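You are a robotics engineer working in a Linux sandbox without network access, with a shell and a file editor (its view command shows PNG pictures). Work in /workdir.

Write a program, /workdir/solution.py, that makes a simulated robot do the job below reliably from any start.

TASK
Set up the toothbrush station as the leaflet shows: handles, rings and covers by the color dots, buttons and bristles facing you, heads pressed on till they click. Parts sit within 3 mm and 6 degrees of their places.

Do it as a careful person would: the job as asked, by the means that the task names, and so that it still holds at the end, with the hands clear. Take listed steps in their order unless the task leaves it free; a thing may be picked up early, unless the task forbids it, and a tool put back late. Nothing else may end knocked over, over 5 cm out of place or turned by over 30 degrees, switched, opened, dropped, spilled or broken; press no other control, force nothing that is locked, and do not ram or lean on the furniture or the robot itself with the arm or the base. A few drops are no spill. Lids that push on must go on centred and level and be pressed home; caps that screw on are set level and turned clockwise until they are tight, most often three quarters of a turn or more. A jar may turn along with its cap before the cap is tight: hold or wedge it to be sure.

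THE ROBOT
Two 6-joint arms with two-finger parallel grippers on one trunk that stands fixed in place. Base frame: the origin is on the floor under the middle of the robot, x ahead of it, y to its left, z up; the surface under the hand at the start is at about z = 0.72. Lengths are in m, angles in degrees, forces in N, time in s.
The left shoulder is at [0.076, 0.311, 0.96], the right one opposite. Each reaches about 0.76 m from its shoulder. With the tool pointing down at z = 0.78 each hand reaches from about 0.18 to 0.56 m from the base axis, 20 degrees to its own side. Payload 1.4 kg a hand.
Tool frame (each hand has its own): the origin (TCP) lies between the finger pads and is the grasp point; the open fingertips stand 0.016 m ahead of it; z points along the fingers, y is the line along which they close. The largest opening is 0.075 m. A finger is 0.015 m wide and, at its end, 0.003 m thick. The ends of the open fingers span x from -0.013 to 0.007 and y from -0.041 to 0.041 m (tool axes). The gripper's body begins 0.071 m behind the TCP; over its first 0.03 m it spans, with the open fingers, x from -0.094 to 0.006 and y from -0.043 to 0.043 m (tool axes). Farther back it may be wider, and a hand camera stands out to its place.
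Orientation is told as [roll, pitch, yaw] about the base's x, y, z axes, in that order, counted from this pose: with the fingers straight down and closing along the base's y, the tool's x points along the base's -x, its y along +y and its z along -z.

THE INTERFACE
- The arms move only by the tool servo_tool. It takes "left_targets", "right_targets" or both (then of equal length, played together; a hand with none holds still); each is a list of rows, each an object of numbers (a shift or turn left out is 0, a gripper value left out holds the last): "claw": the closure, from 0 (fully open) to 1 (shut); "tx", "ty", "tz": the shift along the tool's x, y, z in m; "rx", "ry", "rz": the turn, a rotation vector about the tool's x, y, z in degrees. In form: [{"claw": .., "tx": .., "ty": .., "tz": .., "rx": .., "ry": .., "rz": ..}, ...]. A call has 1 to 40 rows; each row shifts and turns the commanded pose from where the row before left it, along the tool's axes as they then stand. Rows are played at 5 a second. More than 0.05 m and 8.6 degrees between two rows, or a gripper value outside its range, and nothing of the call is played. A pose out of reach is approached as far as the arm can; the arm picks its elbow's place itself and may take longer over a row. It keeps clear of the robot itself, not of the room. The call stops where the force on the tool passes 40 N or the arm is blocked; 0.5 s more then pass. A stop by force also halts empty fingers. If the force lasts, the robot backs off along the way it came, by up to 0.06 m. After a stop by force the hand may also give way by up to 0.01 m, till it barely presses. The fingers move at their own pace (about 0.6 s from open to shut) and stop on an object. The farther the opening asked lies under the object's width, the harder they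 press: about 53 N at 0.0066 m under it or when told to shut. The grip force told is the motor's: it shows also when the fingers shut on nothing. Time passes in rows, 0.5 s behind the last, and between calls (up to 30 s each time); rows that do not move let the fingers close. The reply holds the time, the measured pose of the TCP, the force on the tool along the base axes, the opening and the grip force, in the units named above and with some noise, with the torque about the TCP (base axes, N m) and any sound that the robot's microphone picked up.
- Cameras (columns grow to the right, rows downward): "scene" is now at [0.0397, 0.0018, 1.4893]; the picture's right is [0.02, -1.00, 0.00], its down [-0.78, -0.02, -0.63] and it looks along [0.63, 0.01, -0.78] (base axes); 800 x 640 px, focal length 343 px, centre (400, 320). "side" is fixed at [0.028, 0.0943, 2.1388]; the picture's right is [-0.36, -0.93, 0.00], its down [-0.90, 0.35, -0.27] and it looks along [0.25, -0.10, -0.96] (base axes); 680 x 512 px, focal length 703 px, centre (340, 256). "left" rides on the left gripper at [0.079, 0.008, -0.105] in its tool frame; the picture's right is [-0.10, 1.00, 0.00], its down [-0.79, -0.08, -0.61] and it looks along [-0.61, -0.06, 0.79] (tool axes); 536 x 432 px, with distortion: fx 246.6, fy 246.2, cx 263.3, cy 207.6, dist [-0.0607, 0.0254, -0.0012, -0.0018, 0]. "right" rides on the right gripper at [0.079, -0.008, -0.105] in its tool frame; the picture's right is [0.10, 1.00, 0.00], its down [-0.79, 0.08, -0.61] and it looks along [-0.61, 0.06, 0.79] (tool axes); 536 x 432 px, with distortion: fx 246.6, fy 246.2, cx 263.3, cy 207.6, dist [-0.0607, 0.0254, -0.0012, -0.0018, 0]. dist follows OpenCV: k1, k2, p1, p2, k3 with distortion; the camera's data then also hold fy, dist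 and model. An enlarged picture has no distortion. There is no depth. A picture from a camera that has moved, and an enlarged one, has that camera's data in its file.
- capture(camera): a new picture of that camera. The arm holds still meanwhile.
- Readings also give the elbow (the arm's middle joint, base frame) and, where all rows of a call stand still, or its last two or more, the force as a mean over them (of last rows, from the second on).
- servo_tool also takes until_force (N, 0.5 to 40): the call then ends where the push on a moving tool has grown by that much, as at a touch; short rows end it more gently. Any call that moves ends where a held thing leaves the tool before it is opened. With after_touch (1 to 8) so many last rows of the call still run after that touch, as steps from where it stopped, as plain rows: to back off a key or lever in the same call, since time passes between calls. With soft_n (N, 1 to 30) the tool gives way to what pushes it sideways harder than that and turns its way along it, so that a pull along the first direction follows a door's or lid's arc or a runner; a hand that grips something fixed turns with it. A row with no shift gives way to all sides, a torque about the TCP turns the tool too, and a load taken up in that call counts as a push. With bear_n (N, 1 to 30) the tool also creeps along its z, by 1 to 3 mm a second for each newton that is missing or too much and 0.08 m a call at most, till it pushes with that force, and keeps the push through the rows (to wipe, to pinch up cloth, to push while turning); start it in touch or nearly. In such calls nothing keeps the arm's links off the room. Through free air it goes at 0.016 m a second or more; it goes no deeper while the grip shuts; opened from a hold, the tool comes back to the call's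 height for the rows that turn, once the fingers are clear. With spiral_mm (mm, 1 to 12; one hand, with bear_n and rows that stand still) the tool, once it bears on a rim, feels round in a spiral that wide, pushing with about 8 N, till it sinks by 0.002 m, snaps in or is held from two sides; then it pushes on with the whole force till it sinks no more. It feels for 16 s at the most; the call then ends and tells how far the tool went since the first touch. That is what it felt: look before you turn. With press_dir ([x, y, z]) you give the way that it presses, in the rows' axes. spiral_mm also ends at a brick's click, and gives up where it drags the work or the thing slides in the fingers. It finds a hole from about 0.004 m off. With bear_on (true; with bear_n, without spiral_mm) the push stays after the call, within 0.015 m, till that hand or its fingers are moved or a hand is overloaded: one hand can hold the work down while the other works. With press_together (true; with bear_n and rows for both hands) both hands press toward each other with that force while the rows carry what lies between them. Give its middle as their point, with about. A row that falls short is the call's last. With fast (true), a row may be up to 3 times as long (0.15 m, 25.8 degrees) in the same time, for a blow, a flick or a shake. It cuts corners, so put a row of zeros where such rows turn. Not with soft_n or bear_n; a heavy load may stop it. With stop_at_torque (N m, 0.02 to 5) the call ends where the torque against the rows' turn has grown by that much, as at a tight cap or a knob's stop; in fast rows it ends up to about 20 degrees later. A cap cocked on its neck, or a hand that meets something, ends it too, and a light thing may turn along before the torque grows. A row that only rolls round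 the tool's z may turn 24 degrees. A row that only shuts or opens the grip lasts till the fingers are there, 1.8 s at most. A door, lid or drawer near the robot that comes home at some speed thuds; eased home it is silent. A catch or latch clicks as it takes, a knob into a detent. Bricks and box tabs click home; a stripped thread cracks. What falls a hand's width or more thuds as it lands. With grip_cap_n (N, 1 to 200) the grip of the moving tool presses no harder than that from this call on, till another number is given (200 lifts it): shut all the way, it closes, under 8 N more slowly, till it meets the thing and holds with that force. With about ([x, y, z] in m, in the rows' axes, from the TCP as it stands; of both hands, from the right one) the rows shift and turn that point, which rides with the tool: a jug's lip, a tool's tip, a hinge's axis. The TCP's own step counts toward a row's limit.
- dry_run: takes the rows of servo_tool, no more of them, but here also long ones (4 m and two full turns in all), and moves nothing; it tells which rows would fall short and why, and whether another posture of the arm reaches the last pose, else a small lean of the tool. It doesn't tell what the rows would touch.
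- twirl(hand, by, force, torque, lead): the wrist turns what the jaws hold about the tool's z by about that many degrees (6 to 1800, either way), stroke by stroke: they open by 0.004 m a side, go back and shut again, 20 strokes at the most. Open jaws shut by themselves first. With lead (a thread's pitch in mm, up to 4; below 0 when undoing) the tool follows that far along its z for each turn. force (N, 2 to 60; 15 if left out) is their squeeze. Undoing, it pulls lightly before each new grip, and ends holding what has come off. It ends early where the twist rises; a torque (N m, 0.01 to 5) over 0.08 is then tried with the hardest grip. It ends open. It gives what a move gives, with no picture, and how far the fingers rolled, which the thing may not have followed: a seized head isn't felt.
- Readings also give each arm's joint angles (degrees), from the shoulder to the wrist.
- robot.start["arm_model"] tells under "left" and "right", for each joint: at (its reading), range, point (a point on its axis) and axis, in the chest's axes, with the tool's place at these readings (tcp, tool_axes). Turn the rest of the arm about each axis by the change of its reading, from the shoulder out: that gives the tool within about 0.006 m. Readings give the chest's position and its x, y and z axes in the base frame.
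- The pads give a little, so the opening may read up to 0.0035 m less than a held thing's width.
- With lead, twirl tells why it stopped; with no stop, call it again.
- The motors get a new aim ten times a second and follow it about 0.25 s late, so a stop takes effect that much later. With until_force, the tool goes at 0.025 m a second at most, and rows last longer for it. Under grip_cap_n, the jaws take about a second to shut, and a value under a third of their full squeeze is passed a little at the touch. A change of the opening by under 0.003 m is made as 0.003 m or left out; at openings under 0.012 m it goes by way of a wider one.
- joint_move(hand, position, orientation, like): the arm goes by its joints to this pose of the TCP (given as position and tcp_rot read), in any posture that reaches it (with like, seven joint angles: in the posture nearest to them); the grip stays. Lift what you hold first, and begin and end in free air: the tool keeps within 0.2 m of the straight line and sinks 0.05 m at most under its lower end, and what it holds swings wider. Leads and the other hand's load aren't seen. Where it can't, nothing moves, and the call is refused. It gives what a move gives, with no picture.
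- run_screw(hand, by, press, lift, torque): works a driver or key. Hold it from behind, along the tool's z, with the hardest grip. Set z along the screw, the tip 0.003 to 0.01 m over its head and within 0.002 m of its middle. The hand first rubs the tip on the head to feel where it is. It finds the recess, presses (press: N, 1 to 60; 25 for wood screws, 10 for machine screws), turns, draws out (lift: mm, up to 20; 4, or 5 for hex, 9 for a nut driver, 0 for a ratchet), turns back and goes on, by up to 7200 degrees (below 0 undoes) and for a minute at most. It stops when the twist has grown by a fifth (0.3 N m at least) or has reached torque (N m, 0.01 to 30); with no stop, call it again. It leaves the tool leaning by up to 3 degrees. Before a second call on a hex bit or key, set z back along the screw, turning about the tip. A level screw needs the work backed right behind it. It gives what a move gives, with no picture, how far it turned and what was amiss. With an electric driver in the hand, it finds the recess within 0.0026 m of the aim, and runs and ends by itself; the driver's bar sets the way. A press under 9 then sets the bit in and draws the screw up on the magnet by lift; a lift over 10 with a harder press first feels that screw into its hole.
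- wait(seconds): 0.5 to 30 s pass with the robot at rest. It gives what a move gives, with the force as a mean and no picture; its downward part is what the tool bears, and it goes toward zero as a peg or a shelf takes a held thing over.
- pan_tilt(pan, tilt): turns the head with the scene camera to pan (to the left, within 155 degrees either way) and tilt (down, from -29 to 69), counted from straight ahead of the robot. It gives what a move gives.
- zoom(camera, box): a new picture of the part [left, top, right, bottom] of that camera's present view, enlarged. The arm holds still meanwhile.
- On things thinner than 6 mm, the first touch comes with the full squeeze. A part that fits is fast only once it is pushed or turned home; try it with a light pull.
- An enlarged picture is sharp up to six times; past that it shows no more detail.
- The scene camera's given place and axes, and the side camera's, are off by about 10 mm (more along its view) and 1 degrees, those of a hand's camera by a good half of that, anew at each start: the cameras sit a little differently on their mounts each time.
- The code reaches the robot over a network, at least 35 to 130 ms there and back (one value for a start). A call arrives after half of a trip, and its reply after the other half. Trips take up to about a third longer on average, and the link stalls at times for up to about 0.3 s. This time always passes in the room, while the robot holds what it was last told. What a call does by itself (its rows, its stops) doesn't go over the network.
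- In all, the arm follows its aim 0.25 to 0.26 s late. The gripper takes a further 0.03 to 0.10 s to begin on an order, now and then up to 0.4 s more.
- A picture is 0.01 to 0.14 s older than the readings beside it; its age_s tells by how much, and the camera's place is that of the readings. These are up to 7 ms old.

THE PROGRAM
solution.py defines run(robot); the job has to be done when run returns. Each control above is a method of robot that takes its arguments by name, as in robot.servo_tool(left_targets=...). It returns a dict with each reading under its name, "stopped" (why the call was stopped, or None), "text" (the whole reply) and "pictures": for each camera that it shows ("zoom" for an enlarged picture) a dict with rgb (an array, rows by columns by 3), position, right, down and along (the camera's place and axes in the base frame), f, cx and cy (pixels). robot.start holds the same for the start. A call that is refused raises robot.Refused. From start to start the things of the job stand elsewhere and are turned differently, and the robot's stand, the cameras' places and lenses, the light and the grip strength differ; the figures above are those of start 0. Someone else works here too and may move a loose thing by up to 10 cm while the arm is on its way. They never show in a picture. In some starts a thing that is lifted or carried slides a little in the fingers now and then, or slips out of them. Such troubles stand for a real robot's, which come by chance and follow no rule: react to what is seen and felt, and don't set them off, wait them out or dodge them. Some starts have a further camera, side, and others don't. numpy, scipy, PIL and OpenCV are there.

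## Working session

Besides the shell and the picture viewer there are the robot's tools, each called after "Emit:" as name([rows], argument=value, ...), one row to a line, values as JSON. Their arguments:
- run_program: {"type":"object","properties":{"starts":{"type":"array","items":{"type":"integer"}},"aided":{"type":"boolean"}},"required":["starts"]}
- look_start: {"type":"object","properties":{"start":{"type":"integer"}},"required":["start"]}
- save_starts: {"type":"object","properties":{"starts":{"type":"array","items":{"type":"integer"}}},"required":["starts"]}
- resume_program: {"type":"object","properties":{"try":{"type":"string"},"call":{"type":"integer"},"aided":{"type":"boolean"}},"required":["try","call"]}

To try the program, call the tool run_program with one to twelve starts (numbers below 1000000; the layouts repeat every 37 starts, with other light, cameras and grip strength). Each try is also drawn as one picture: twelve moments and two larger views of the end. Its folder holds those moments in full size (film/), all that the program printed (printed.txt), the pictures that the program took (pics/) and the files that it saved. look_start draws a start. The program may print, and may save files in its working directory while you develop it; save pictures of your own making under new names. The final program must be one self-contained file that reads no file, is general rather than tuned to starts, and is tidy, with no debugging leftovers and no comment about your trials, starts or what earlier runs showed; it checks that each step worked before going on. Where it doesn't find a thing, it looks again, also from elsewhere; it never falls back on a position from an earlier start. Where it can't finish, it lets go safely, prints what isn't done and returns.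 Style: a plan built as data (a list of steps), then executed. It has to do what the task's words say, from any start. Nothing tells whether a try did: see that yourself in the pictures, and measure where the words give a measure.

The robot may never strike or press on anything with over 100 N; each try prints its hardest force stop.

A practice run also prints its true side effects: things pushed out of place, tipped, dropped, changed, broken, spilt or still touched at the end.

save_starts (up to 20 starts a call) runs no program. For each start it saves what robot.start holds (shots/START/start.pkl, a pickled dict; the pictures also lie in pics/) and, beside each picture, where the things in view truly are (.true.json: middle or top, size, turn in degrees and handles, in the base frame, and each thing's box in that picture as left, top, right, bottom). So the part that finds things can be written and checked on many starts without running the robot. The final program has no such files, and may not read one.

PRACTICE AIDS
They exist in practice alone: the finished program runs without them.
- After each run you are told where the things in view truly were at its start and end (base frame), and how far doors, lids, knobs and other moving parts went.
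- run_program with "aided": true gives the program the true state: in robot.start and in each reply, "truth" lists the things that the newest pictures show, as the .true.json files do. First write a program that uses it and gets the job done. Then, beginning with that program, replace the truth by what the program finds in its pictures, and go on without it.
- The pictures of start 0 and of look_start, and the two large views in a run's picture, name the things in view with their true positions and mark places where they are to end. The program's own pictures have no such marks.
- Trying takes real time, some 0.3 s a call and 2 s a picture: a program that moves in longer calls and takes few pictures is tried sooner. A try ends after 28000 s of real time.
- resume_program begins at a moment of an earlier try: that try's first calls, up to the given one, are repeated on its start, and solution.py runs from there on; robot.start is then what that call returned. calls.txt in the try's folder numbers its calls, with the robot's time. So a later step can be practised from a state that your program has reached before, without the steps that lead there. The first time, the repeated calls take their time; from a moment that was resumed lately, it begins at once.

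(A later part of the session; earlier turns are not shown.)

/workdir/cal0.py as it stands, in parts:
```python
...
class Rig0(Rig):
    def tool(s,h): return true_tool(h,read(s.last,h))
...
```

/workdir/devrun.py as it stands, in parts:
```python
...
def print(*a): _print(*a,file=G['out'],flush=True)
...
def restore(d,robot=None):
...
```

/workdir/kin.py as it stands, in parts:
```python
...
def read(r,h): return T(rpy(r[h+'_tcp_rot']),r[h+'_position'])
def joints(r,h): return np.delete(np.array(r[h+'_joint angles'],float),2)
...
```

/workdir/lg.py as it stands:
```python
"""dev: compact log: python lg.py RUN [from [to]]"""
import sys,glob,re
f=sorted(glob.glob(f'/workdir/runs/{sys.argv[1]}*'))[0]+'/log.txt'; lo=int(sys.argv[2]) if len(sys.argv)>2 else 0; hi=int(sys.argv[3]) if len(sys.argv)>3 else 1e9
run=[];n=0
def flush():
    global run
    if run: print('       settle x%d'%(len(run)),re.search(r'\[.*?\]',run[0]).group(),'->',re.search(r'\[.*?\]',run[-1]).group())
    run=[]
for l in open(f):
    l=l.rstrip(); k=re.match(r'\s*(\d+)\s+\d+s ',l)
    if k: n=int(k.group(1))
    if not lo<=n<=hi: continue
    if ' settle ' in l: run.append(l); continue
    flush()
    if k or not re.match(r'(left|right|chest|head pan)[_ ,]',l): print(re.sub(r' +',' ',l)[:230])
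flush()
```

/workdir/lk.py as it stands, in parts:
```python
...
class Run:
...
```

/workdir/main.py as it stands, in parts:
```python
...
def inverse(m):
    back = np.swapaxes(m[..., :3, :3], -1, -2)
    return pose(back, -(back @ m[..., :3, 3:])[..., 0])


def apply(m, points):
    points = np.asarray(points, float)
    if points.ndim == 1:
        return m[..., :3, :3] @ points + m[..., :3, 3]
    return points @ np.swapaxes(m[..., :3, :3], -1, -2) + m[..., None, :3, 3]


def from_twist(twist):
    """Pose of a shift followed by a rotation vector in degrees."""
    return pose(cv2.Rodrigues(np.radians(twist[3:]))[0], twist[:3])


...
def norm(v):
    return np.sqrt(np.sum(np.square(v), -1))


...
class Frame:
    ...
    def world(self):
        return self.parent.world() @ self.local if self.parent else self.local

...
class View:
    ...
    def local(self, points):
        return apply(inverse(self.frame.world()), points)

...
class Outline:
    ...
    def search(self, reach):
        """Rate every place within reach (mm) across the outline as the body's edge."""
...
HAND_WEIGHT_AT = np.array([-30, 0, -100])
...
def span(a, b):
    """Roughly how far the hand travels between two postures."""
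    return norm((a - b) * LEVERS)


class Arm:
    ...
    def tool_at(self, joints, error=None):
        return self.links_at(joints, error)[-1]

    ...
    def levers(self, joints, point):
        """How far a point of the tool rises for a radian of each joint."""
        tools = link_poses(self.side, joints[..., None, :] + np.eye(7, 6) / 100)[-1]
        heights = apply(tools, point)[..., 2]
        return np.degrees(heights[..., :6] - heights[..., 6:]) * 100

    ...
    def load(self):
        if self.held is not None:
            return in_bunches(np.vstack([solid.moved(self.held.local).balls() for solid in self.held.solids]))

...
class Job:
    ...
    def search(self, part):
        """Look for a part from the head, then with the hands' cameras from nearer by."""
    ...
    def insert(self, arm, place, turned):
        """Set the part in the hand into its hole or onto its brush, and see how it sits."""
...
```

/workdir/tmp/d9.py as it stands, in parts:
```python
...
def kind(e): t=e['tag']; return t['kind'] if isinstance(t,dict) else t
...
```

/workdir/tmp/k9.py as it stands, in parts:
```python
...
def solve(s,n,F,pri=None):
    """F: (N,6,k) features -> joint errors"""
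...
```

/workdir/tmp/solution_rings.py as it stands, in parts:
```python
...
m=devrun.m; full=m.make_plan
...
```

View /workdir/tmp/a.png

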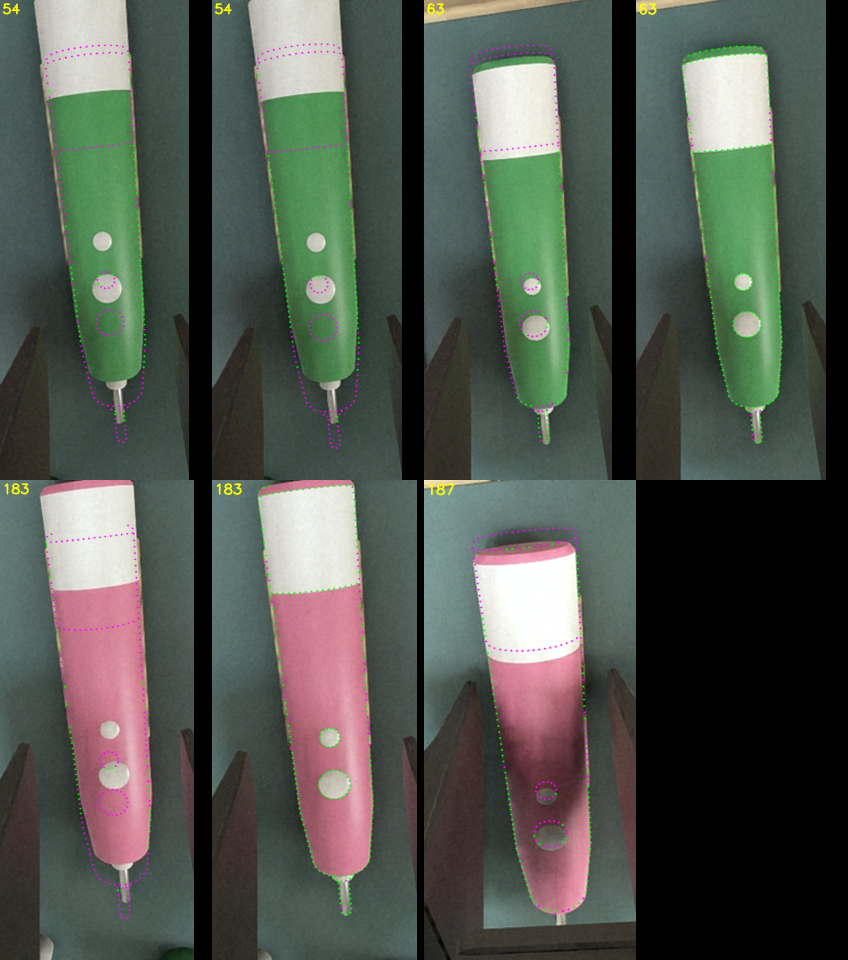

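```bash
cd /workdir && cat > tmp/bk.py <<'EOF'
import sys,re; sys.path.insert(0,'/workdir')
from lk import *
import main as m
m.note=lambda *a:0
rows=[]
for d in sorted(sum([glob.glob(f'/workdir/runs/{p}*') for p in sys.argv[1:]],[])):
    try: t=open(d+'/log.txt').read().splitlines(); looks={l['n']:l for l in pickle.load(open(d+'/looks.pkl','rb')) if l['kind']=='look'}
    except Exception: continue
    for i,l in enumerate(t):
        g=re.search(r'GRASP (\w+ )?(\w+) (left|right) cost',l)
        if not g or 'BLOCKED' in l: continue
        ls=[x for x in t[i+1:i+9] if '  look' in x]
        if not ls: continue
        n=ls[0].split()[0]; ls=[x for x in ls if x.split()[0]==n]
        try: sh=[float(re.search(g[2]+r' ([\d.]+)/',x)[1]) for x in ls]
        except TypeError: continue
        x=ls[int(np.argmax(sh))]
        if int(n) not in looks: continue
        tw=[np.array(s.split(),float) for s in re.findall(r'\[(.*?)\]',x)]
        L=looks[int(n)]; S=devrun.restore(L['state']).scene; a=S.arms[L['arm']]; p=S.parts[L['parts'][0]]
        if p.touched or max(sh)<.68: continue
        mid=Z*p.kind.height/2
        seen=apply(inverse(a.tool.world()@from_twist(tw[0]))@p.world()@from_twist(tw[1]),mid)
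        def at(dj): return apply(inverse(a.tool_at(a.joints+dj))@p.world(),mid)
        eye=a.camera.local[:3,3]
        def ang(q): v=q-eye; return np.array([np.arctan2(v[0],v[2]),v[1]/norm(v)])
        J=np.array([ang(at(np.eye(6)[k]))-ang(at(np.zeros(6))) for k in(3,4)]).T
        dj=np.linalg.solve(J,ang(seen)-ang(at(np.zeros(6))))
        lev=a.levers(a.joints,HAND_WEIGHT_AT); e=a.error[6:12]+a.error[12:]
        rows.append((d[14:],n,a.name,p.sort,lev[3],lev[4],e[3],e[4],e[5],*dj))
pickle.dump(rows,open('/workdir/tmp/bk.pkl','wb'))
EOF
time python -W ignore tmp/bk.py 024 026 027 028 030 031; python - <<'EOF'
import pickle,numpy as np
R=pickle.load(open('/workdir/tmp/bk.pkl','rb')); A=np.array([r[4:] for r in R]); print(len(R))
for k,name in((0,'j4'),(1,'j5')):
    print(name)
    for lo in range(-110,90,10):
        s=(A[:,k]>=lo)&(A[:,k]<lo+10)
        if s.any(): print(lo,s.sum(),np.percentile(A[s,5+k],[10,50,90]).round(1))
print('e4',np.percentile(A[:,2],[0,10,50,90,100]).round(1),'e5',np.percentile(A[:,3],[0,10,50,90,100]).round(1),'e6',np.percentile(A[:,4],[0,10,50,90,100]).round(1))
for r in R:
    if r[4]>5: print(r[:4],np.round(r[4:],1))
EOF
```

```text
554
j4
-110 2 [0.2 0.2 0.3]
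-100 7 [-0.1  0.1  0.6]
-90 12 [-0.4  0.2  0.5]
-80 23 [-0.1  0.2  0.6]
-70 63 [-0.1  0.3  0.6]
-60 73 [-0.3  0.2  0.5]
-50 32 [-0.2  0.2  0.4]
-40 83 [-0.1  0.2  0.5]
-30 37 [0.  0.1 0.5]
-20 44 [-0.   0.1  0.5]
-10 17 [-0.1  0.   0.3]
0 14 [-0.2 -0.   0.5]
10 6 [-0.6 -0.3 -0.2]
20 1 [-3.2 -3.2 -3.2]
30 6 [-0.5 -0.4 -0.3]
40 43 [-0.9 -0.5 -0.2]
50 61 [-1.1 -0.6 -0.3]
60 24 [-1.  -0.6 -0.4]
70 2 [-0.5 -0.5 -0.5]
80 3 [-0.8 -0.3 -0. ]
j5
-60 1 [0. 0. 0.]
-50 1 [0.6 0.6 0.6]
-40 21 [-0.1  0.8  1.4]
-30 27 [-0.2 -0.   0.6]
-20 52 [-0.4 -0.1  0.3]
-10 261 [-0.5 -0.2  0.1]
0 163 [-0.6 -0.2 -0. ]
10 22 [-0.9 -0.4 -0.2]
20 4 [-0.7 -0.6  1. ]
30 1 [0. 0. 0.]
40 1 [-0.1 -0.1 -0.1]
e4 [-7.5 -3.7  0.9  3.   5.6] e5 [-3.1 -2.1  0.   2.   3.8] e6 [-7.7 -2.7  0.2  2.5  5.6]
('024_start10', '56', 'left', 'handle') [59.2 -5.2  0.6  0.  -2.7 -1.  -0.2]
('024_start10', '138', 'right', 'handle') [47.6 11.1 -0.  -1.8  2.  -0.4 -0.3]
('024_start10', '211', 'left', 'handle') [ 57.1 -20.4   0.9  -0.1  -2.6  -0.7  -0. ]
('024_start10', '280', 'right', 'handle') [48.7  9.3  0.2 -1.7  2.1 -0.4 -0.2]
('024_start12', '56', 'left', 'handle') [69.6 12.5 -4.  -1.6 -2.6 -0.4 -0.3]
('024_start12', '97', 'right', 'handle') [ 54.8 -10.6   1.4   0.7  -7.7  -0.7  -0.1]
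('024_start12', '165', 'left', 'handle') [80.5  8.8 -4.6 -1.8 -2.4 -0.3 -0.2]
('024_start12', '209', 'right', 'handle') [ 47.8 -22.7   1.2   0.5  -7.7  -0.4  -0.2]
('024_start13', '124', 'left', 'handle') [52.2 -5.2 -1.8  1.3  1.7 -0.8 -0.1]
('024_start13', '171', 'right', 'handle') [49.9  5.8 -0.2  0.6 -0.8 -0.7 -0.3]
('024_start13', '213', 'left', 'handle') [53.1 -9.9 -1.8  1.4  1.8 -0.6 -0.1]
('024_start13', '256', 'right', 'handle') [53.1 -6.3 -0.2  0.8 -0.8 -0.5  0. ]
('024_start14', '56', 'left', 'handle') [59.5 11.6 -0.2 -1.4  1.  -0.5 -0.7]
('024_start14', '101', 'right', 'handle') [52.3 -6.6  2.8 -1.3  1.3 -0.8 -0.3]
('024_start14', '152', 'left', 'handle') [61.8  6.8 -0.5 -1.4  0.8 -0.4 -0.6]
('024_start14', '196', 'right', 'handle') [ 33.6 -17.7   2.8  -1.4   1.5  -0.3  -0.1]
('024_start14', '918', 'left', 'tube') [ 16.1 -18.3  -0.4  -1.4   0.9  -0.4  -0.3]
('024_start5', '121', 'left', 'handle') [40.9  4.   3.2 -0.8 -1.2 -0.9 -0.3]
('024_start5', '163', 'right', 'handle') [65.2 -1.  -2.3  1.1  0.9 -1.  -0.6]
('024_start5', '201', 'left', 'handle') [ 59.4 -10.3   3.6  -0.8  -1.1  -0.5   0.1]
('024_start5', '241', 'right', 'handle') [ 53.9 -13.1  -2.7   1.    0.9  -0.6  -0.5]
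('024_start5', '852', 'left', 'tube') [15.8 48.9  3.7 -0.9 -1.2 -0.8 -0.1]
('024_start8', '57', 'left', 'handle') [47.8 -4.5  4.1  3.3 -1.1 -1.1 -1.1]
('024_start8', '116', 'right', 'handle') [68.7  3.8 -3.2 -0.1  0.2 -0.3 -0.4]
('024_start8', '155', 'left', 'handle') [47.5 -9.8  5.   3.3 -0.9 -0.6 -0.2]
('024_start8', '199', 'right', 'handle') [57.8 -8.4 -3.7 -0.3  0.2 -0.2 -0.4]
('026_start15', '56', 'left', 'handle') [59.  -0.7  1.3  1.1  1.6 -0.8 -0.4]
('026_start15', '127', 'right', 'handle') [80.8  6.7  4.2 -0.9 -0.7 -1.  -1.1]
('026_start15', '199', 'left', 'handle') [56.5 -7.8  1.7  1.4  1.9 -0.5  0. ]
('026_start15', '272', 'right', 'handle') [40.2 -6.9  5.  -0.8 -0.3 -0.5 -0.5]
('026_start15', '490', 'left', 'head') [ 6.7 -9.7  1.8  1.3  1.8 -0.2 -0. ]
('026_start15', '955', 'left', 'tube') [ 43.5 -37.7   1.6   1.3   1.9  -0.7   0.2]
('026_start16', '56', 'left', 'handle') [80.4 -5.3 -4.1  2.8  5.4  0.   0.3]
('026_start16', '136', 'right', 'handle') [56.3 10.2  1.  -0.2 -0.5 -0.7 -0.9]
('026_start16', '208', 'left', 'handle') [ 46.4 -22.9  -4.6   3.3   5.6  -0.1   0.2]
('026_start16', '283', 'right', 'handle') [46.9  7.7  1.2 -0.2 -0.5 -0.7 -0.4]
('026_start16', '1008', 'left', 'tube') [ 18.3 -51.3  -4.8   3.3   5.5  -0.1   0. ]
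('026_start17', '88', 'left', 'handle') [43.3  1.   2.3 -2.  -2.  -0.5 -0.3]
('026_start17', '137', 'right', 'handle') [59.2  5.7 -0.2 -0.9  0.6 -0.6 -0.4]
('026_start17', '179', 'left', 'handle') [ 47.1 -15.5   2.4  -1.9  -1.9  -0.3   0.2]
('026_start17', '218', 'right', 'handle') [63.1 -6.3 -0.5 -0.9  0.6 -0.6 -0.3]
('026_start18', '56', 'left', 'handle') [54.5 -1.4  2.4  0.5 -2.7 -0.8 -0.6]
('026_start18', '100', 'right', 'handle') [60.5  6.5  0.3 -2.  -0.1 -0.5 -0.1]
('026_start18', '176', 'left', 'handle') [54.7 -7.1  2.5  0.2 -2.5 -0.5  0. ]
('026_start18', '230', 'right', 'handle') [50.5 -6.6 -0.2 -2.3 -0.2 -0.3 -0.3]
('026_start19', '116', 'left', 'handle') [60.8 -2.3 -0.1  2.1 -2.3 -1.  -0.4]
('026_start19', '159', 'right', 'handle') [51.7  3.1  3.5  1.3  0.9 -0.9 -0.8]
('026_start19', '203', 'left', 'handle') [61.  -7.9  0.   2.1 -2.2 -0.7 -0.1]
('026_start19', '245', 'right', 'handle') [42.1 -9.4  3.5  1.2  0.9 -0.5 -0.4]
('026_start19', '880', 'left', 'tube') [ 10.3 -22.8   0.1   2.   -2.2  -0.3  -0. ]
('026_start50', '88', 'left', 'handle') [53.2 -5.3 -1.7  1.3  1.8 -0.5  0. ]
('026_start50', '131', 'right', 'handle') [47.5  5.9  0.1  0.7 -0.7 -0.7 -0.4]
('026_start50', '179', 'left', 'handle') [ 51.6 -10.5  -1.7   1.4   1.9  -0.5   0.1]
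('026_start50', '219', 'right', 'handle') [52.7 -5.9  0.   0.8 -0.8 -0.6 -0.1]
('027_start20', '56', 'left', 'handle') [60.  14.2 -0.6 -2.6  2.8 -0.7 -0.3]
('027_start20', '102', 'right', 'handle') [ 52.8 -10.    2.2   1.5  -1.2  -0.6  -0.5]
('027_start20', '145', 'left', 'handle') [73.1 10.3 -0.9 -2.9  2.8 -0.5  0. ]
('027_start20', '188', 'right', 'handle') [ 46.4 -22.    2.1   1.4  -1.2  -0.4  -0.4]
('027_start20', '833', 'left', 'tube') [14.9 32.8 -0.9 -2.9  2.8 -0.3  0. ]
('027_start21', '56', 'left', 'handle') [55.8 -1.5  2.2  2.   3.2 -0.7 -0.8]
('027_start21', '97', 'right', 'handle') [52.8  6.8  3.  -2.4 -1.7 -0.7 -0.4]
('027_start21', '148', 'left', 'handle') [55.2 -7.7  2.3  2.1  3.3 -0.4 -0.5]
('027_start21', '194', 'right', 'handle') [42.7 -6.4  2.9 -2.7 -1.6 -0.2 -0.2]
('027_start22', '56', 'left', 'handle') [60.2 -4.4  1.1  3.7 -1.9 -0.8 -0.7]
('027_start22', '103', 'right', 'handle') [57.3  6.8  1.  -2.8 -0.4 -0.6 -0.5]
('027_start22', '144', 'left', 'handle') [ 58.7 -10.6   1.1   3.8  -1.9  -0.6  -0.4]
('027_start22', '186', 'right', 'handle') [48.  -5.8  0.9 -3.  -0.5 -0.2 -0.3]
('027_start23', '56', 'left', 'handle') [63.3 -0.5 -0.7  0.4  2.5 -0.5 -0.4]
('027_start23', '98', 'right', 'handle') [64.5  5.6 -2.  -1.5  1.  -0.9 -0.5]
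('027_start23', '140', 'left', 'handle') [63.2 -6.3 -1.   0.5  2.6 -0.4 -0.1]
('027_start23', '179', 'right', 'handle') [58.7 -6.1 -2.2 -1.8  1.  -0.4 -0.3]
('027_start25', '56', 'left', 'handle') [57.8  0.9  2.1 -1.9 -3.4 -0.5  0. ]
('027_start25', '98', 'right', 'handle') [57.4  3.7  1.5  0.9  0.9 -0.3 -0.1]
('027_start25', '148', 'left', 'handle') [56.6 -5.3  1.8 -1.8 -3.3 -0.4 -0. ]
('027_start25', '195', 'right', 'handle') [48.  -9.3  1.   0.8  0.8 -0.2 -0.2]
('028_start24', '56', 'left', 'handle') [62.2  7.  -0.7  0.  -1.6 -0.6  0. ]
('028_start24', '111', 'right', 'handle') [57.3 -4.9  0.8  1.3  0.3 -0.8 -0.4]
('028_start24', '156', 'left', 'handle') [71.7 -7.  -1.4 -0.2 -1.7 -0.5  0.1]
('028_start24', '203', 'right', 'handle') [ 42.9 -16.9   0.7   1.2   0.4  -0.4  -0.2]
('028_start41', '56', 'left', 'handle') [63.1 -2.6 -1.   2.5 -0.5 -1.3 -0.7]
('028_start41', '102', 'right', 'handle') [52.1  4.3  3.6  0.1  3.  -0.7 -1. ]
('028_start41', '143', 'left', 'handle') [62.7 -8.  -1.1  2.6 -0.3 -0.8 -0.3]
('028_start41', '184', 'right', 'handle') [41.5 -8.3  3.6 -0.1  3.1 -0.4 -0.5]
('028_start41', '800', 'left', 'tube') [ 11.5 -22.9  -1.1   2.6  -0.1  -0.3  -0.2]
('028_start44', '87', 'left', 'handle') [57.7 -6.5  1.2  1.7  0.3 -0.6 -0.8]
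('028_start44', '127', 'right', 'handle') [55.   9.   1.4  0.   0.2 -0.4 -0.4]
('028_start44', '184', 'left', 'handle') [ 55.1 -22.1   1.2   1.7   0.4  -0.2  -0.3]
('028_start44', '228', 'right', 'handle') [61.  -3.1  1.1  0.1  0.2 -0.5 -0.1]
('028_start44', '1044', 'left', 'tube') [ 33.2 -39.    1.2   1.7   0.4  -0.5  -0.3]
('028_start55', '56', 'left', 'handle') [55.5 -1.6  2.8  0.4 -2.8 -0.8 -0.3]
('028_start55', '98', 'right', 'handle') [60.9  6.5 -0.2 -2.2 -0.3 -0.8 -0.8]
('028_start55', '137', 'left', 'handle') [ 45.4 -18.5   2.6   0.4  -2.7  -0.5   0.1]
('028_start55', '184', 'right', 'handle') [51.6 -6.6 -0.3 -2.4 -0.3 -0.5 -0.5]
('028_start60', '54', 'left', 'handle') [63.8 -0.9 -0.7  0.7  2.4 -0.9 -0.5]
('028_start60', '106', 'right', 'handle') [64.4  5.4 -1.5 -1.7  1.2 -0.4 -0.1]
('028_start60', '145', 'left', 'handle') [62.7 -6.3 -1.   0.5  2.5 -0.5 -0.3]
('028_start60', '189', 'right', 'handle') [57.4 -6.5 -1.9 -1.7  1.2 -0.4 -0.3]
('028_start62', '56', 'left', 'handle') [56.9  0.8  2.  -1.8 -3.5 -0.8 -0.2]
('028_start62', '98', 'right', 'handle') [57.6  3.7  1.5  0.8  0.9 -0.2 -0.3]
('028_start62', '145', 'left', 'handle') [56.3 -5.6  1.7 -2.  -3.5 -0.4  0.1]
('028_start62', '182', 'right', 'handle') [47.5 -9.4  1.   0.7  0.8 -0.1 -0.3]
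('030_start102', '61', 'left', 'handle') [53.1 -3.4 -6.8  0.2  0.8 -3.1 -0.9]
('030_start102', '139', 'right', 'handle') [43.9  4.4  1.9  0.7 -2.6 -0.3 -0.8]
('030_start102', '182', 'left', 'handle') [49.7 -6.9 -6.1 -0.2  0.8 -2.5 -0.3]
('030_start102', '277', 'right', 'handle') [48.4 -6.7  1.4  1.  -2.7 -0.4 -0.4]
('030_start139', '65', 'left', 'handle') [52.1 -4.1 -6.6 -0.   0.8  0.5 -0.3]
('030_start139', '146', 'right', 'handle') [43.9  5.4  1.6  0.8 -2.5 -0.6 -0.7]
('030_start139', '190', 'left', 'handle') [50.9 -7.4 -6.1 -0.2  0.6 -2.6  0.3]
('030_start139', '278', 'right', 'handle') [49.5 -6.5  1.3  0.9 -2.6 -0.6 -0.8]
('030_start14', '56', 'left', 'handle') [59.1 11.8 -0.  -1.3  1.  -0.5 -0.4]
('030_start14', '102', 'right', 'handle') [51.9 -6.2  2.8 -1.3  1.2 -1.  -0.2]
('030_start14', '158', 'left', 'handle') [61.7  7.1 -0.5 -1.3  0.9 -0.4 -0.4]
('030_start14', '197', 'right', 'handle') [ 33.4 -17.9   2.8  -1.5   1.4  -0.4  -0.1]
('030_start28', '52', 'right', 'handle') [43.5  5.7  1.6  0.7 -2.6 -0.4 -0.7]
('030_start28', '171', 'left', 'handle') [ 48.8 -13.9  -6.7   0.1   1.2  -1.6  -0.1]
('030_start28', '222', 'right', 'handle') [49.3 -6.6  1.3  0.8 -2.7 -0.3 -0.5]
('030_start51', '56', 'left', 'handle') [58.8 12.  -0.2 -1.2  0.9 -0.8 -0.5]
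('030_start51', '95', 'right', 'handle') [49.8 -6.3  2.4 -1.3  1.2 -0.9 -0.4]
('030_start51', '137', 'left', 'handle') [62.   7.2 -0.5 -1.4  0.9 -0.6 -0.5]
('030_start51', '178', 'right', 'handle') [ 33.4 -18.1   2.6  -1.5   1.3  -0.3  -0.1]
('030_start65', '63', 'left', 'handle') [53.  -4.2 -5.7 -0.   1.   0.5  0. ]
('030_start65', '106', 'right', 'handle') [43.3  5.6  1.4  0.8 -2.6 -0.5 -0.9]
('030_start65', '154', 'left', 'handle') [50.1 -6.8 -5.8 -0.5  0.7 -2.4  0.4]
('030_start65', '234', 'right', 'handle') [48.9 -6.3  1.4  0.9 -2.7 -0.4 -0.5]
('031_start102', '157', 'right', 'handle') [42.6 15.   1.6  0.8 -2.7 -0.5 -0.9]
('031_start102', '236', 'left', 'handle') [ 25.2 -10.2  -7.5   2.1   1.9  -3.2  -0.4]
('031_start102', '243', 'left', 'handle') [ 48.3 -10.9  -6.6   1.8   1.8  -0.8  -0.3]
('031_start102', '329', 'right', 'handle') [56.2  4.2  1.7  0.8 -2.6 -0.5 -0.2]
('031_start139', '65', 'left', 'handle') [52.1 -4.1 -7.  -0.1  0.8 -1.4 -0.9]
('031_start139', '109', 'right', 'handle') [44.   5.2  1.3  0.8 -2.6 -0.7 -0.9]
('031_start139', '156', 'left', 'handle') [50.9 -7.1 -6.1 -0.5  0.6 -2.1  0.2]
('031_start139', '242', 'right', 'handle') [49.  -6.4  1.3  0.9 -2.7 -0.7 -0.5]
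('031_start14', '56', 'left', 'handle') [59.5 11.4 -0.2 -1.4  0.9 -0.6 -0.7]
('031_start14', '98', 'right', 'handle') [52.4 -6.3  2.8 -1.3  1.1 -1.1 -0.2]
('031_start14', '141', 'left', 'handle') [61.7  7.2 -0.6 -1.5  0.7 -0.6 -0.4]
('031_start14', '189', 'right', 'handle') [ 33.9 -17.4   2.7  -1.7   1.2  -0.4  -0. ]
('031_start28', '52', 'right', 'handle') [43.2  5.8  1.7  0.7 -2.4 -0.1 -0.7]
('031_start28', '190', 'left', 'handle') [48.6 -7.6 -6.6  0.7  1.5 -1.  -0.5]
('031_start28', '270', 'right', 'handle') [49.2 -6.8  1.3  0.9 -2.7 -0.1 -0.7]
('031_start51', '56', 'left', 'handle') [58.6 12.  -0.2 -1.3  0.9 -0.8 -0.4]
('031_start51', '103', 'right', 'handle') [50.3 -6.2  2.6 -1.4  1.1 -0.9 -0.3]
('031_start51', '141', 'left', 'handle') [61.1  7.3 -0.4 -1.3  0.9 -0.6 -0.5]
('031_start51', '182', 'right', 'handle') [ 34.2 -17.9   2.7  -1.6   1.3  -0.3  -0.2]
('031_start65', '63', 'left', 'handle') [52.5 -4.1 -5.4 -0.   0.8  0.5 -0.2]
('031_start65', '132', 'right', 'handle') [43.3  5.5  1.4  0.8 -2.8 -0.6 -0.8]
('031_start65', '183', 'left', 'handle') [50.1 -6.9 -5.8 -0.6  0.7 -2.5  0.3]
('031_start65', '267', 'right', 'handle') [49.2 -6.2  1.3  0.9 -2.7 -0.4 -0.6]
real	1m6.630s
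user	1m5.802s
sys	0m0.626s
```

```bash
cd /workdir && cat > tmp/t2.py <<'EOF'
import sys,re; sys.path.insert(0,'/workdir')
from lk import *
import main as m
m.note=lambda *a:0
np.set_printoptions(suppress=True,linewidth=200,precision=1)
for run in sys.argv[1:]:
  R=Run(run); t=open(R.d+'/log.txt').read().splitlines(); prev=None
  for l in R.looks:
    if l['kind']!='look' or l['arm']!=0: continue
    S=devrun.restore(l['state']).scene; a=S.arms[0]; p=S.parts[l['parts'][0]]
    far=prev is None or span(prev,a.joints)>150; prev=a.joints
    if not far: continue
    x=[x for x in t if x.split()[0]==str(l['n']) and '  look' in x][-1]
    print(l['n'],p.state[0],a.joints.round(),a.levers(a.joints,HAND_WEIGHT_AT)[3:5].round(),'e4 %.1f'%(a.error[9]+a.error[15]),re.sub(r'(green|pink|blue|yellow) ','',x[17:])[:125])
EOF
python -W ignore tmp/t2.py 031_start65 030_start28
```

```text
54 l [ 3. 66. 47. 83. 87.  1.] [52. -3.] e4 -5.1 k handle 0.45/404 | tool [-14.6  2.3 -4.8  1.1 -5.4 -0.1] handle [-2.9 0.8 18.2 -0.2 1.7 0.7]
74 h [-41.  31. 152. -59.  21. -28.] [-79. -33.] e4 -5.4 k st 0.63/48 handle 0.97/325 | tool [0.1 -0.1 0.0 -0.0 0.0 -0.1] handle [0.4 0.1 0.0 0.0 -0.3 0.1]
92 l [-38.  10. 140.  13.  46. -60.] [-33. -36.] e4 -5.9 k st 0.90/83 handle 0.92/417 | tool [-1.3 1.3 -0.4 -0.1 -0.4 -0.1] handle [3.3 0.9 0.9 -0.3 -0.0 0.2]
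95 l [-28.  22. 139.  -7.  50. -48.] [-48. -31.] e4 -5.9 k st 1.00/93 handle 0.90/353 | tool [-0.4 -0.1 -0.2 0.1 0.0 -0.0] handle [-0.1 -0.3 -0.4 -0.1 -0.1 0.1]
104 h [ 44.  46.  82.  18. 122.  30.] [-65.  24.] e4 -5.8 k st 0.98/1197 handle 0.85/260 | tool [-0.1 0.2 0.2 -0.0 -0.0 0.3] handle [-0.0 -0.1 -0.0 -0.0 0.0 -0.0]
183 l [10. 60. 58. 76. 85.  8.] [50. -7.] e4 -5.8 k handle 0.87/393 | tool [-1.0 1.5 1.7 -0.8 -0.1 0.1] handle [-0.6  2.8 -10.8 -0.1 -0.3 -1.3]
196 h [-51.  39. 135. -33.  14. -46.] [-55. -48.] e4 -6.0 k handle 0.94/294 | tool [0.0 0.0 0.0 0.0 0.0 0.0] handle [0.0 0.0 0.0 -0.0 0.0 0.4]
210 l [-56.  45. 127.  -4.  10. -73.] [-18. -61.] e4 -6.0 k handle 0.95/303 | tool [3.6 0.3 4.7 0.3 0.6 -0.6] handle [-5.4 -4.3 0.3 0.5 0.4 -0.2]
217 l [-55.  25. 126.  26.  31. -81.] [ -5. -50.] e4 -5.8 k handle 0.97/399 | tool [0.4 -0.4 -4.4 -0.2 -0.3 0.1] handle [6.0 4.6 -2.5 -0.1 0.4 -0.2]
221 l [-43.  32. 126.   2.  35. -62.] [-34. -44.] e4 -5.8 k st 1.00/56 handle 0.97/370 | tool [-0.4 -1.8 0.3 0.4 -0.3 -0.8] handle [2.1 -2.4 0.4 -0.9 -0.6 0.0]
230 h [ 51.  53.  75.  11. 132.  31.] [-76.  29.] e4 -5.6 k st 1.00/394 handle 0.96/293 | tool [-0.7 0.5 1.0 0.1 -0.1 0.1] handle [0.5 -0.2 0.1 -0.1 -0.0 2.6]
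361 l [  3.  64.  63.  26.  50. -46.] [-51. -31.] e4 -5.4 k ring 0.79/66 | tool [-0.2 1.5 0.1 -0.2 0.1 0.1] ring [-3.1 -0.3 2.3 -0.1 -0.0 0.0]
378 h [ 49.  54.  54.  29. 104.  11.] [-86.  10.] e4 -5.3 k st 0.99/256 ring 0.79/41 handle 0.94/203 | tool [0.7 -0.1 0.7 0.1 0.1 -0.2] ring [-0.8 1.1 -3.2 0.3 0.4 -0.0] handle [0.1 0
518 l [19. 60. 68. 17. 93.  2.] [-67.   2.] e4 -5.3 k ring 0.93/80 | tool [-0.1 -0.5 0.1 0.1 0.0 0.0] ring [-1.1 0.8 0.3 0.0 -0.2 0.0]
530 h [32. 33. 83. 31. 92.  1.] [-65.   2.] e4 -5.2 k st 1.00/715 ring 0.64/71 handle 0.81/401 | tool [-1.1 -0.8 -2.6 -0.0 -0.1 -0.0] ring [-1.9 -0.4 0.1 -1.2 4.4 -0.0] handle [
99 l [ 3. 67. 44. 84. 87.  1.] [51. -4.] e4 -7.6 k handle 0.44/390 | tool [-16.2  2.3 -7.6  0.6 -5.6 -0.6] handle [-2.8 5.5 17.9 -0.1 1.9 -0.2]
114 h [ 48.  45. 109. -38. 130.  10.] [-107.   18.] e4 -8.3 k st 0.69/767 handle 0.89/325 | tool [6.5 -1.5 -1.5 0.2 0.8 0.7] handle [0.3 0.2 0.0 0.2 -0.1 0.2]
171 l [ 6. 65. 50. 80. 78.  4.] [ 49. -14.] e4 -6.7 k st 0.18/81 handle 0.88/414 | tool [-3.0 -18.8  1.8  3.1 -0.1  1.0] handle [-0.8 -20.0 -5.1  0.6 -0.5 -16.4]
185 h [ 54.  51.  98. -36. 135.  11.] [-108.   17.] e4 -6.9 k st 0.95/283 handle 0.92/409 | tool [4.5 -1.9 -1.7 0.5 0.5 1.6] handle [0.9 -0.3 -0.1 -0.2 -0.4 0.7]
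316 l [  3.  63.  66.  24.  50. -46.] [-51. -31.] e4 -6.6 k ring 0.82/42 | tool [1.1 0.6 -0.5 -0.1 0.1 -0.1] ring [-0.0 -1.8 1.4 0.1 0.1 -0.0]
329 h [ 50.  54.  54.  30. 105.  12.] [-84.  10.] e4 -6.7 k st 0.99/266 ring 1.00/23 handle 0.70/219 | tool [-0.0 -1.4 0.8 0.2 -0.2 0.0] ring [0.0 -0.0 0.1 -0.8 -0.5 0.0] handle [0.1 
400 l [ 23.  17. 137. -19.  84.  -6.] [-89.  -4.] e4 -6.5 k st 0.96/235 tube 0.80/237 | tool [-1.3 -1.6 -1.2 0.0 0.0 0.0] tube [-0.0 -1.0 -0.5 -0.1 0.3 -0.1]
403 l [ 24.  36. 123. -23.  85.  -6.] [-88.  -3.] e4 -6.4 k st 1.00/124 tube 0.80/272 | tool [0.5 0.3 -0.1 -0.1 0.1 -0.0] tube [-0.3 0.1 0.2 -0.1 0.0 -0.1]
411 h [-20.  28. 130. -21.  97.   5.] [-86.   5.] e4 -6.4 k tube 0.79/264 | tool [0.0 0.0 0.0 0.0 0.0 0.0] tube [-0.0 -0.1 -0.0 0.2 -0.1 -0.0]
429 l [ 21.  61.  67.  20. 103.  15.] [-62.  10.] e4 -6.6 k ring 0.95/35 | tool [1.3 0.4 0.4 -0.0 0.2 0.0] ring [-1.3 0.1 1.8 -0.0 -0.3 -0.0]
441 h [32. 30. 88. 27. 92.  1.] [-67.   2.] e4 -6.6 k st 0.96/630 ring 0.92/58 handle 0.78/347 | tool [1.0 -2.1 -2.4 0.4 0.4 0.1] ring [-0.1 -0.0 -0.3 -0.4 -0.7 -0.0] handle [0.
```

```bash
cd /workdir && python lg.py 031_start139 440 500 | cut -c1-220; python -W ignore lk.py 031_start139 4 400 457 463r 463b 463 475 479
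```

```text
       settle x1 [0.1 0.6 0.4 0.3 -0.1 0.0] -> [0.1 0.6 0.4 0.3 -0.1 0.0]
 442 574s look st 0.99/328 pink ring 0.83/81 pink handle 0.92/357 | tool [-0.1 -0.4 -0.0 0.1 -0.0 0.0] pink ring [-0.0 0.0 -0.0 -0.0 0.0 0.0] pink handle [0.1 0.1 0.1 -0.4 0.4 -0.0]
       settle x2 [-1.4 -1.7 0.4 0.5 -0.3 0.0] -> [-0.6 -0.2 0.4 0.7 -0.4 0.0]
 445 575s look st 1.00/325 pink ring 0.88/81 pink handle 0.89/355 | tool [0.1 -0.1 0.1 -0.0 0.0 0.0] pink ring [0.0 0.0 -0.0 -0.0 0.0 0.0] pink handle [0.1 0.0 0.1 -0.4 0.2 0.0]
       settle x3 [-1.2 -1.8 0.4 0.9 -0.4 0.0] -> [-0.0 -0.3 0.5 1.0 -0.5 0.0]
 449 578s look st 0.99/311 pink ring 0.87/81 pink handle 0.89/357 | tool [0.3 0.3 0.0 -0.1 0.1 -0.0] pink ring [0.0 0.0 -0.0 -0.0 0.0 0.0] pink handle [0.1 0.0 -0.0 -0.5 0.2 0.2]
       settle x2 [-1.3 -1.8 0.4 1.2 -0.5 0.0] -> [0.2 0.3 0.6 1.2 -0.7 0.0]
 452 580s look st 1.00/316 pink ring 0.89/81 pink handle 0.90/359 | tool [0.0 -0.0 -0.0 -0.0 -0.0 0.0] pink ring [0.1 0.0 -0.0 0.0 -0.1 -0.0] pink handle [0.1 -0.1 0.0 -0.5 0.4 0.2]
 452 580s lined up pink ring [0.3 -0.4 6.6 3.0 -1.8 1.0]
 457 585s look st 1.00/310 pink ring 0.85/71 pink handle 0.86/331 | tool [-0.8 -0.2 -0.4 -0.0 -0.1 0.1] pink ring [-0.2 -0.1 0.1 -0.4 1.6 0.0] pink handle [0.0 -0.1 -0.1 -0.1 -0.1 -0.0]
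 457 585s lowered pink ring [0.2 -0.3 0.6 2.4 0.2 1.1] 3.8
 457 585s FORCED pink ring False
 463 591s look st 0.98/434 pink ring 0.59/88 pink handle 0.28/320 | tool [-0.8 3.2 -0.3 -0.6 -0.2 -0.1] pink ring [-0.3 -0.9 -0.3 1.6 -1.3 -0.0] pink handle [0.0 -0.0 -0.0 0.0 -0.0 -0.0]
 463 591s look st 0.98/426 pink ring 0.73/115 pink handle 0.32/281 | tool [-1.8 3.9 1.4 -0.3 -0.6 -1.2] pink ring [-7.4 -3.8 4.0 2.1 0.1 0.0] pink handle [-0.4 0.1 0.0 0.1 0.2 -0.3]
 463 591s placed pink ring [-7.3 -3.9 4.0 2.1 0.2 0.9]
 truth pink name ring [0.486, -0.101, 0.865] -88.0 0
 465 591s GRASP pink ring right cost 1.2 pitch 20 side 30 z 15 open 34 cpu 54
 466 593s travel right 28 9.9
 470 597s look st 1.00/20 pink ring 0.96/47 | tool [1.1 0.4 -0.3 0.0 0.3 0.6] pink ring [4.0 1.0 -5.1 -0.5 -0.3 -0.0]
       settle x2 [1.5 0.5 -1.1 -0.2 0.2 0.4] -> [-0.3 0.3 -0.9 -0.2 -0.2 0.3]
 474 602s look pink ring 0.90/43 | tool [0.3 -0.4 -0.4 0.1 0.1 0.0] pink ring [0.5 0.9 -0.5 0.1 -0.2 -0.0]
       settle x2 [0.8 -1.4 -1.6 0.0 0.1 0.1] -> [-0.5 -0.6 -1.0 -0.1 -0.1 0.1]
 477 606s gripped pink ring 19.9 16.0
 479 608s look pink ring 0.58/78 | tool [0.0 0.0 0.0 0.0 0.0 0.0] pink ring [0.2 0.2 0.1 0.5 -1.2 0.0]
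 479 608s look pink ring 0.53/78 | tool [0.0 0.0 0.0 0.0 0.0 0.0] pink ring [-2.0 -1.1 1.8 -2.0 -2.3 -0.0]
 479 608s put pink ring 0.7 home [33.2 -26.5 100.1] 0.0
 479 608s travel right 28 4.2
 483 612s look st 0.98/569 pink ring 0.42/140 pink handle 0.11/455 | tool [0.1 0.7 0.4 0.6 0.1 0.4] pink ring [-2.0 -1.8 2.0 -1.0 1.4 0.0] pink handle [0.6 -0.2 -1.0 0.9 0.2 -0.4]
 483 612s look st 0.99/574 pink ring 0.36/98 pink handle 0.19/466 | tool [1.6 -3.7 1.9 -1.1 -0.7 -0.0] pink ring [0.6 1.3 -0.2 -5.3 7.3 0.0] pink handle [1.3 -1.4 -0.9 1.7 0.7 -2.0]
       settle x3 [-2.1 0.3 0.1 -1.2 0.6 -0.0] -> [-0.9 0.2 0.1 -1.3 0.4 -0.0]
 486 616s aim pink ring 0 [0.0 0.0 0.0 0.0 0.0 0.0] [-6.2 -4.6 6.3]
       settle x6 [15.6 8.0 3.9 0.6 -1.5 -0.0] -> [7.5 3.8 3.6 0.4 -0.9 -0.0]
 496 628s look st 0.97/503 pink ring 0.34/135 pink handle 0.25/453 | tool [-0.0 1.1 0.2 0.2 -0.0 -0.1] pink ring [-0.1 -0.1 -0.0 -0.0 0.2 0.0] pink handle [0.4 0.0 -0.4 -0.4 0.3 0.1]
 496 628s look st 0.98/496 pink ring 0.41/125 pink handle 0.36/428 | tool [0.6 -0.0 0.6 -0.3 -0.3 -0.2] pink ring [-0.5 -0.1 0.0 0.5 -1.2 -0.0] pink handle [0.1 -0.9 1.5 -1.4 1.9 0.7]
       settle x5 [-5.8 -2.9 3.1 1.4 -2.4 -0.0] -> [5.4 1.0 3.1 1.7 -2.8 -0.0]
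457 the pink ring share 0.84 [-0.2 -0.1  0.1 -0.4  1.5  0. ]
463 the pink ring share 0.72 [-7.4 -3.8  4.1  2.   0.1  0. ]
463 the pink ring share 0.72 [-7.4 -3.8  4.1  2.   0.1  0. ]
474 the pink ring share 0.90 [ 0.5  0.9 -0.6  0.2 -0.2 -0. ]
479 the pink ring share 0.58 [ 0.2  0.2  0.1  0.5 -1.1  0. ]
```

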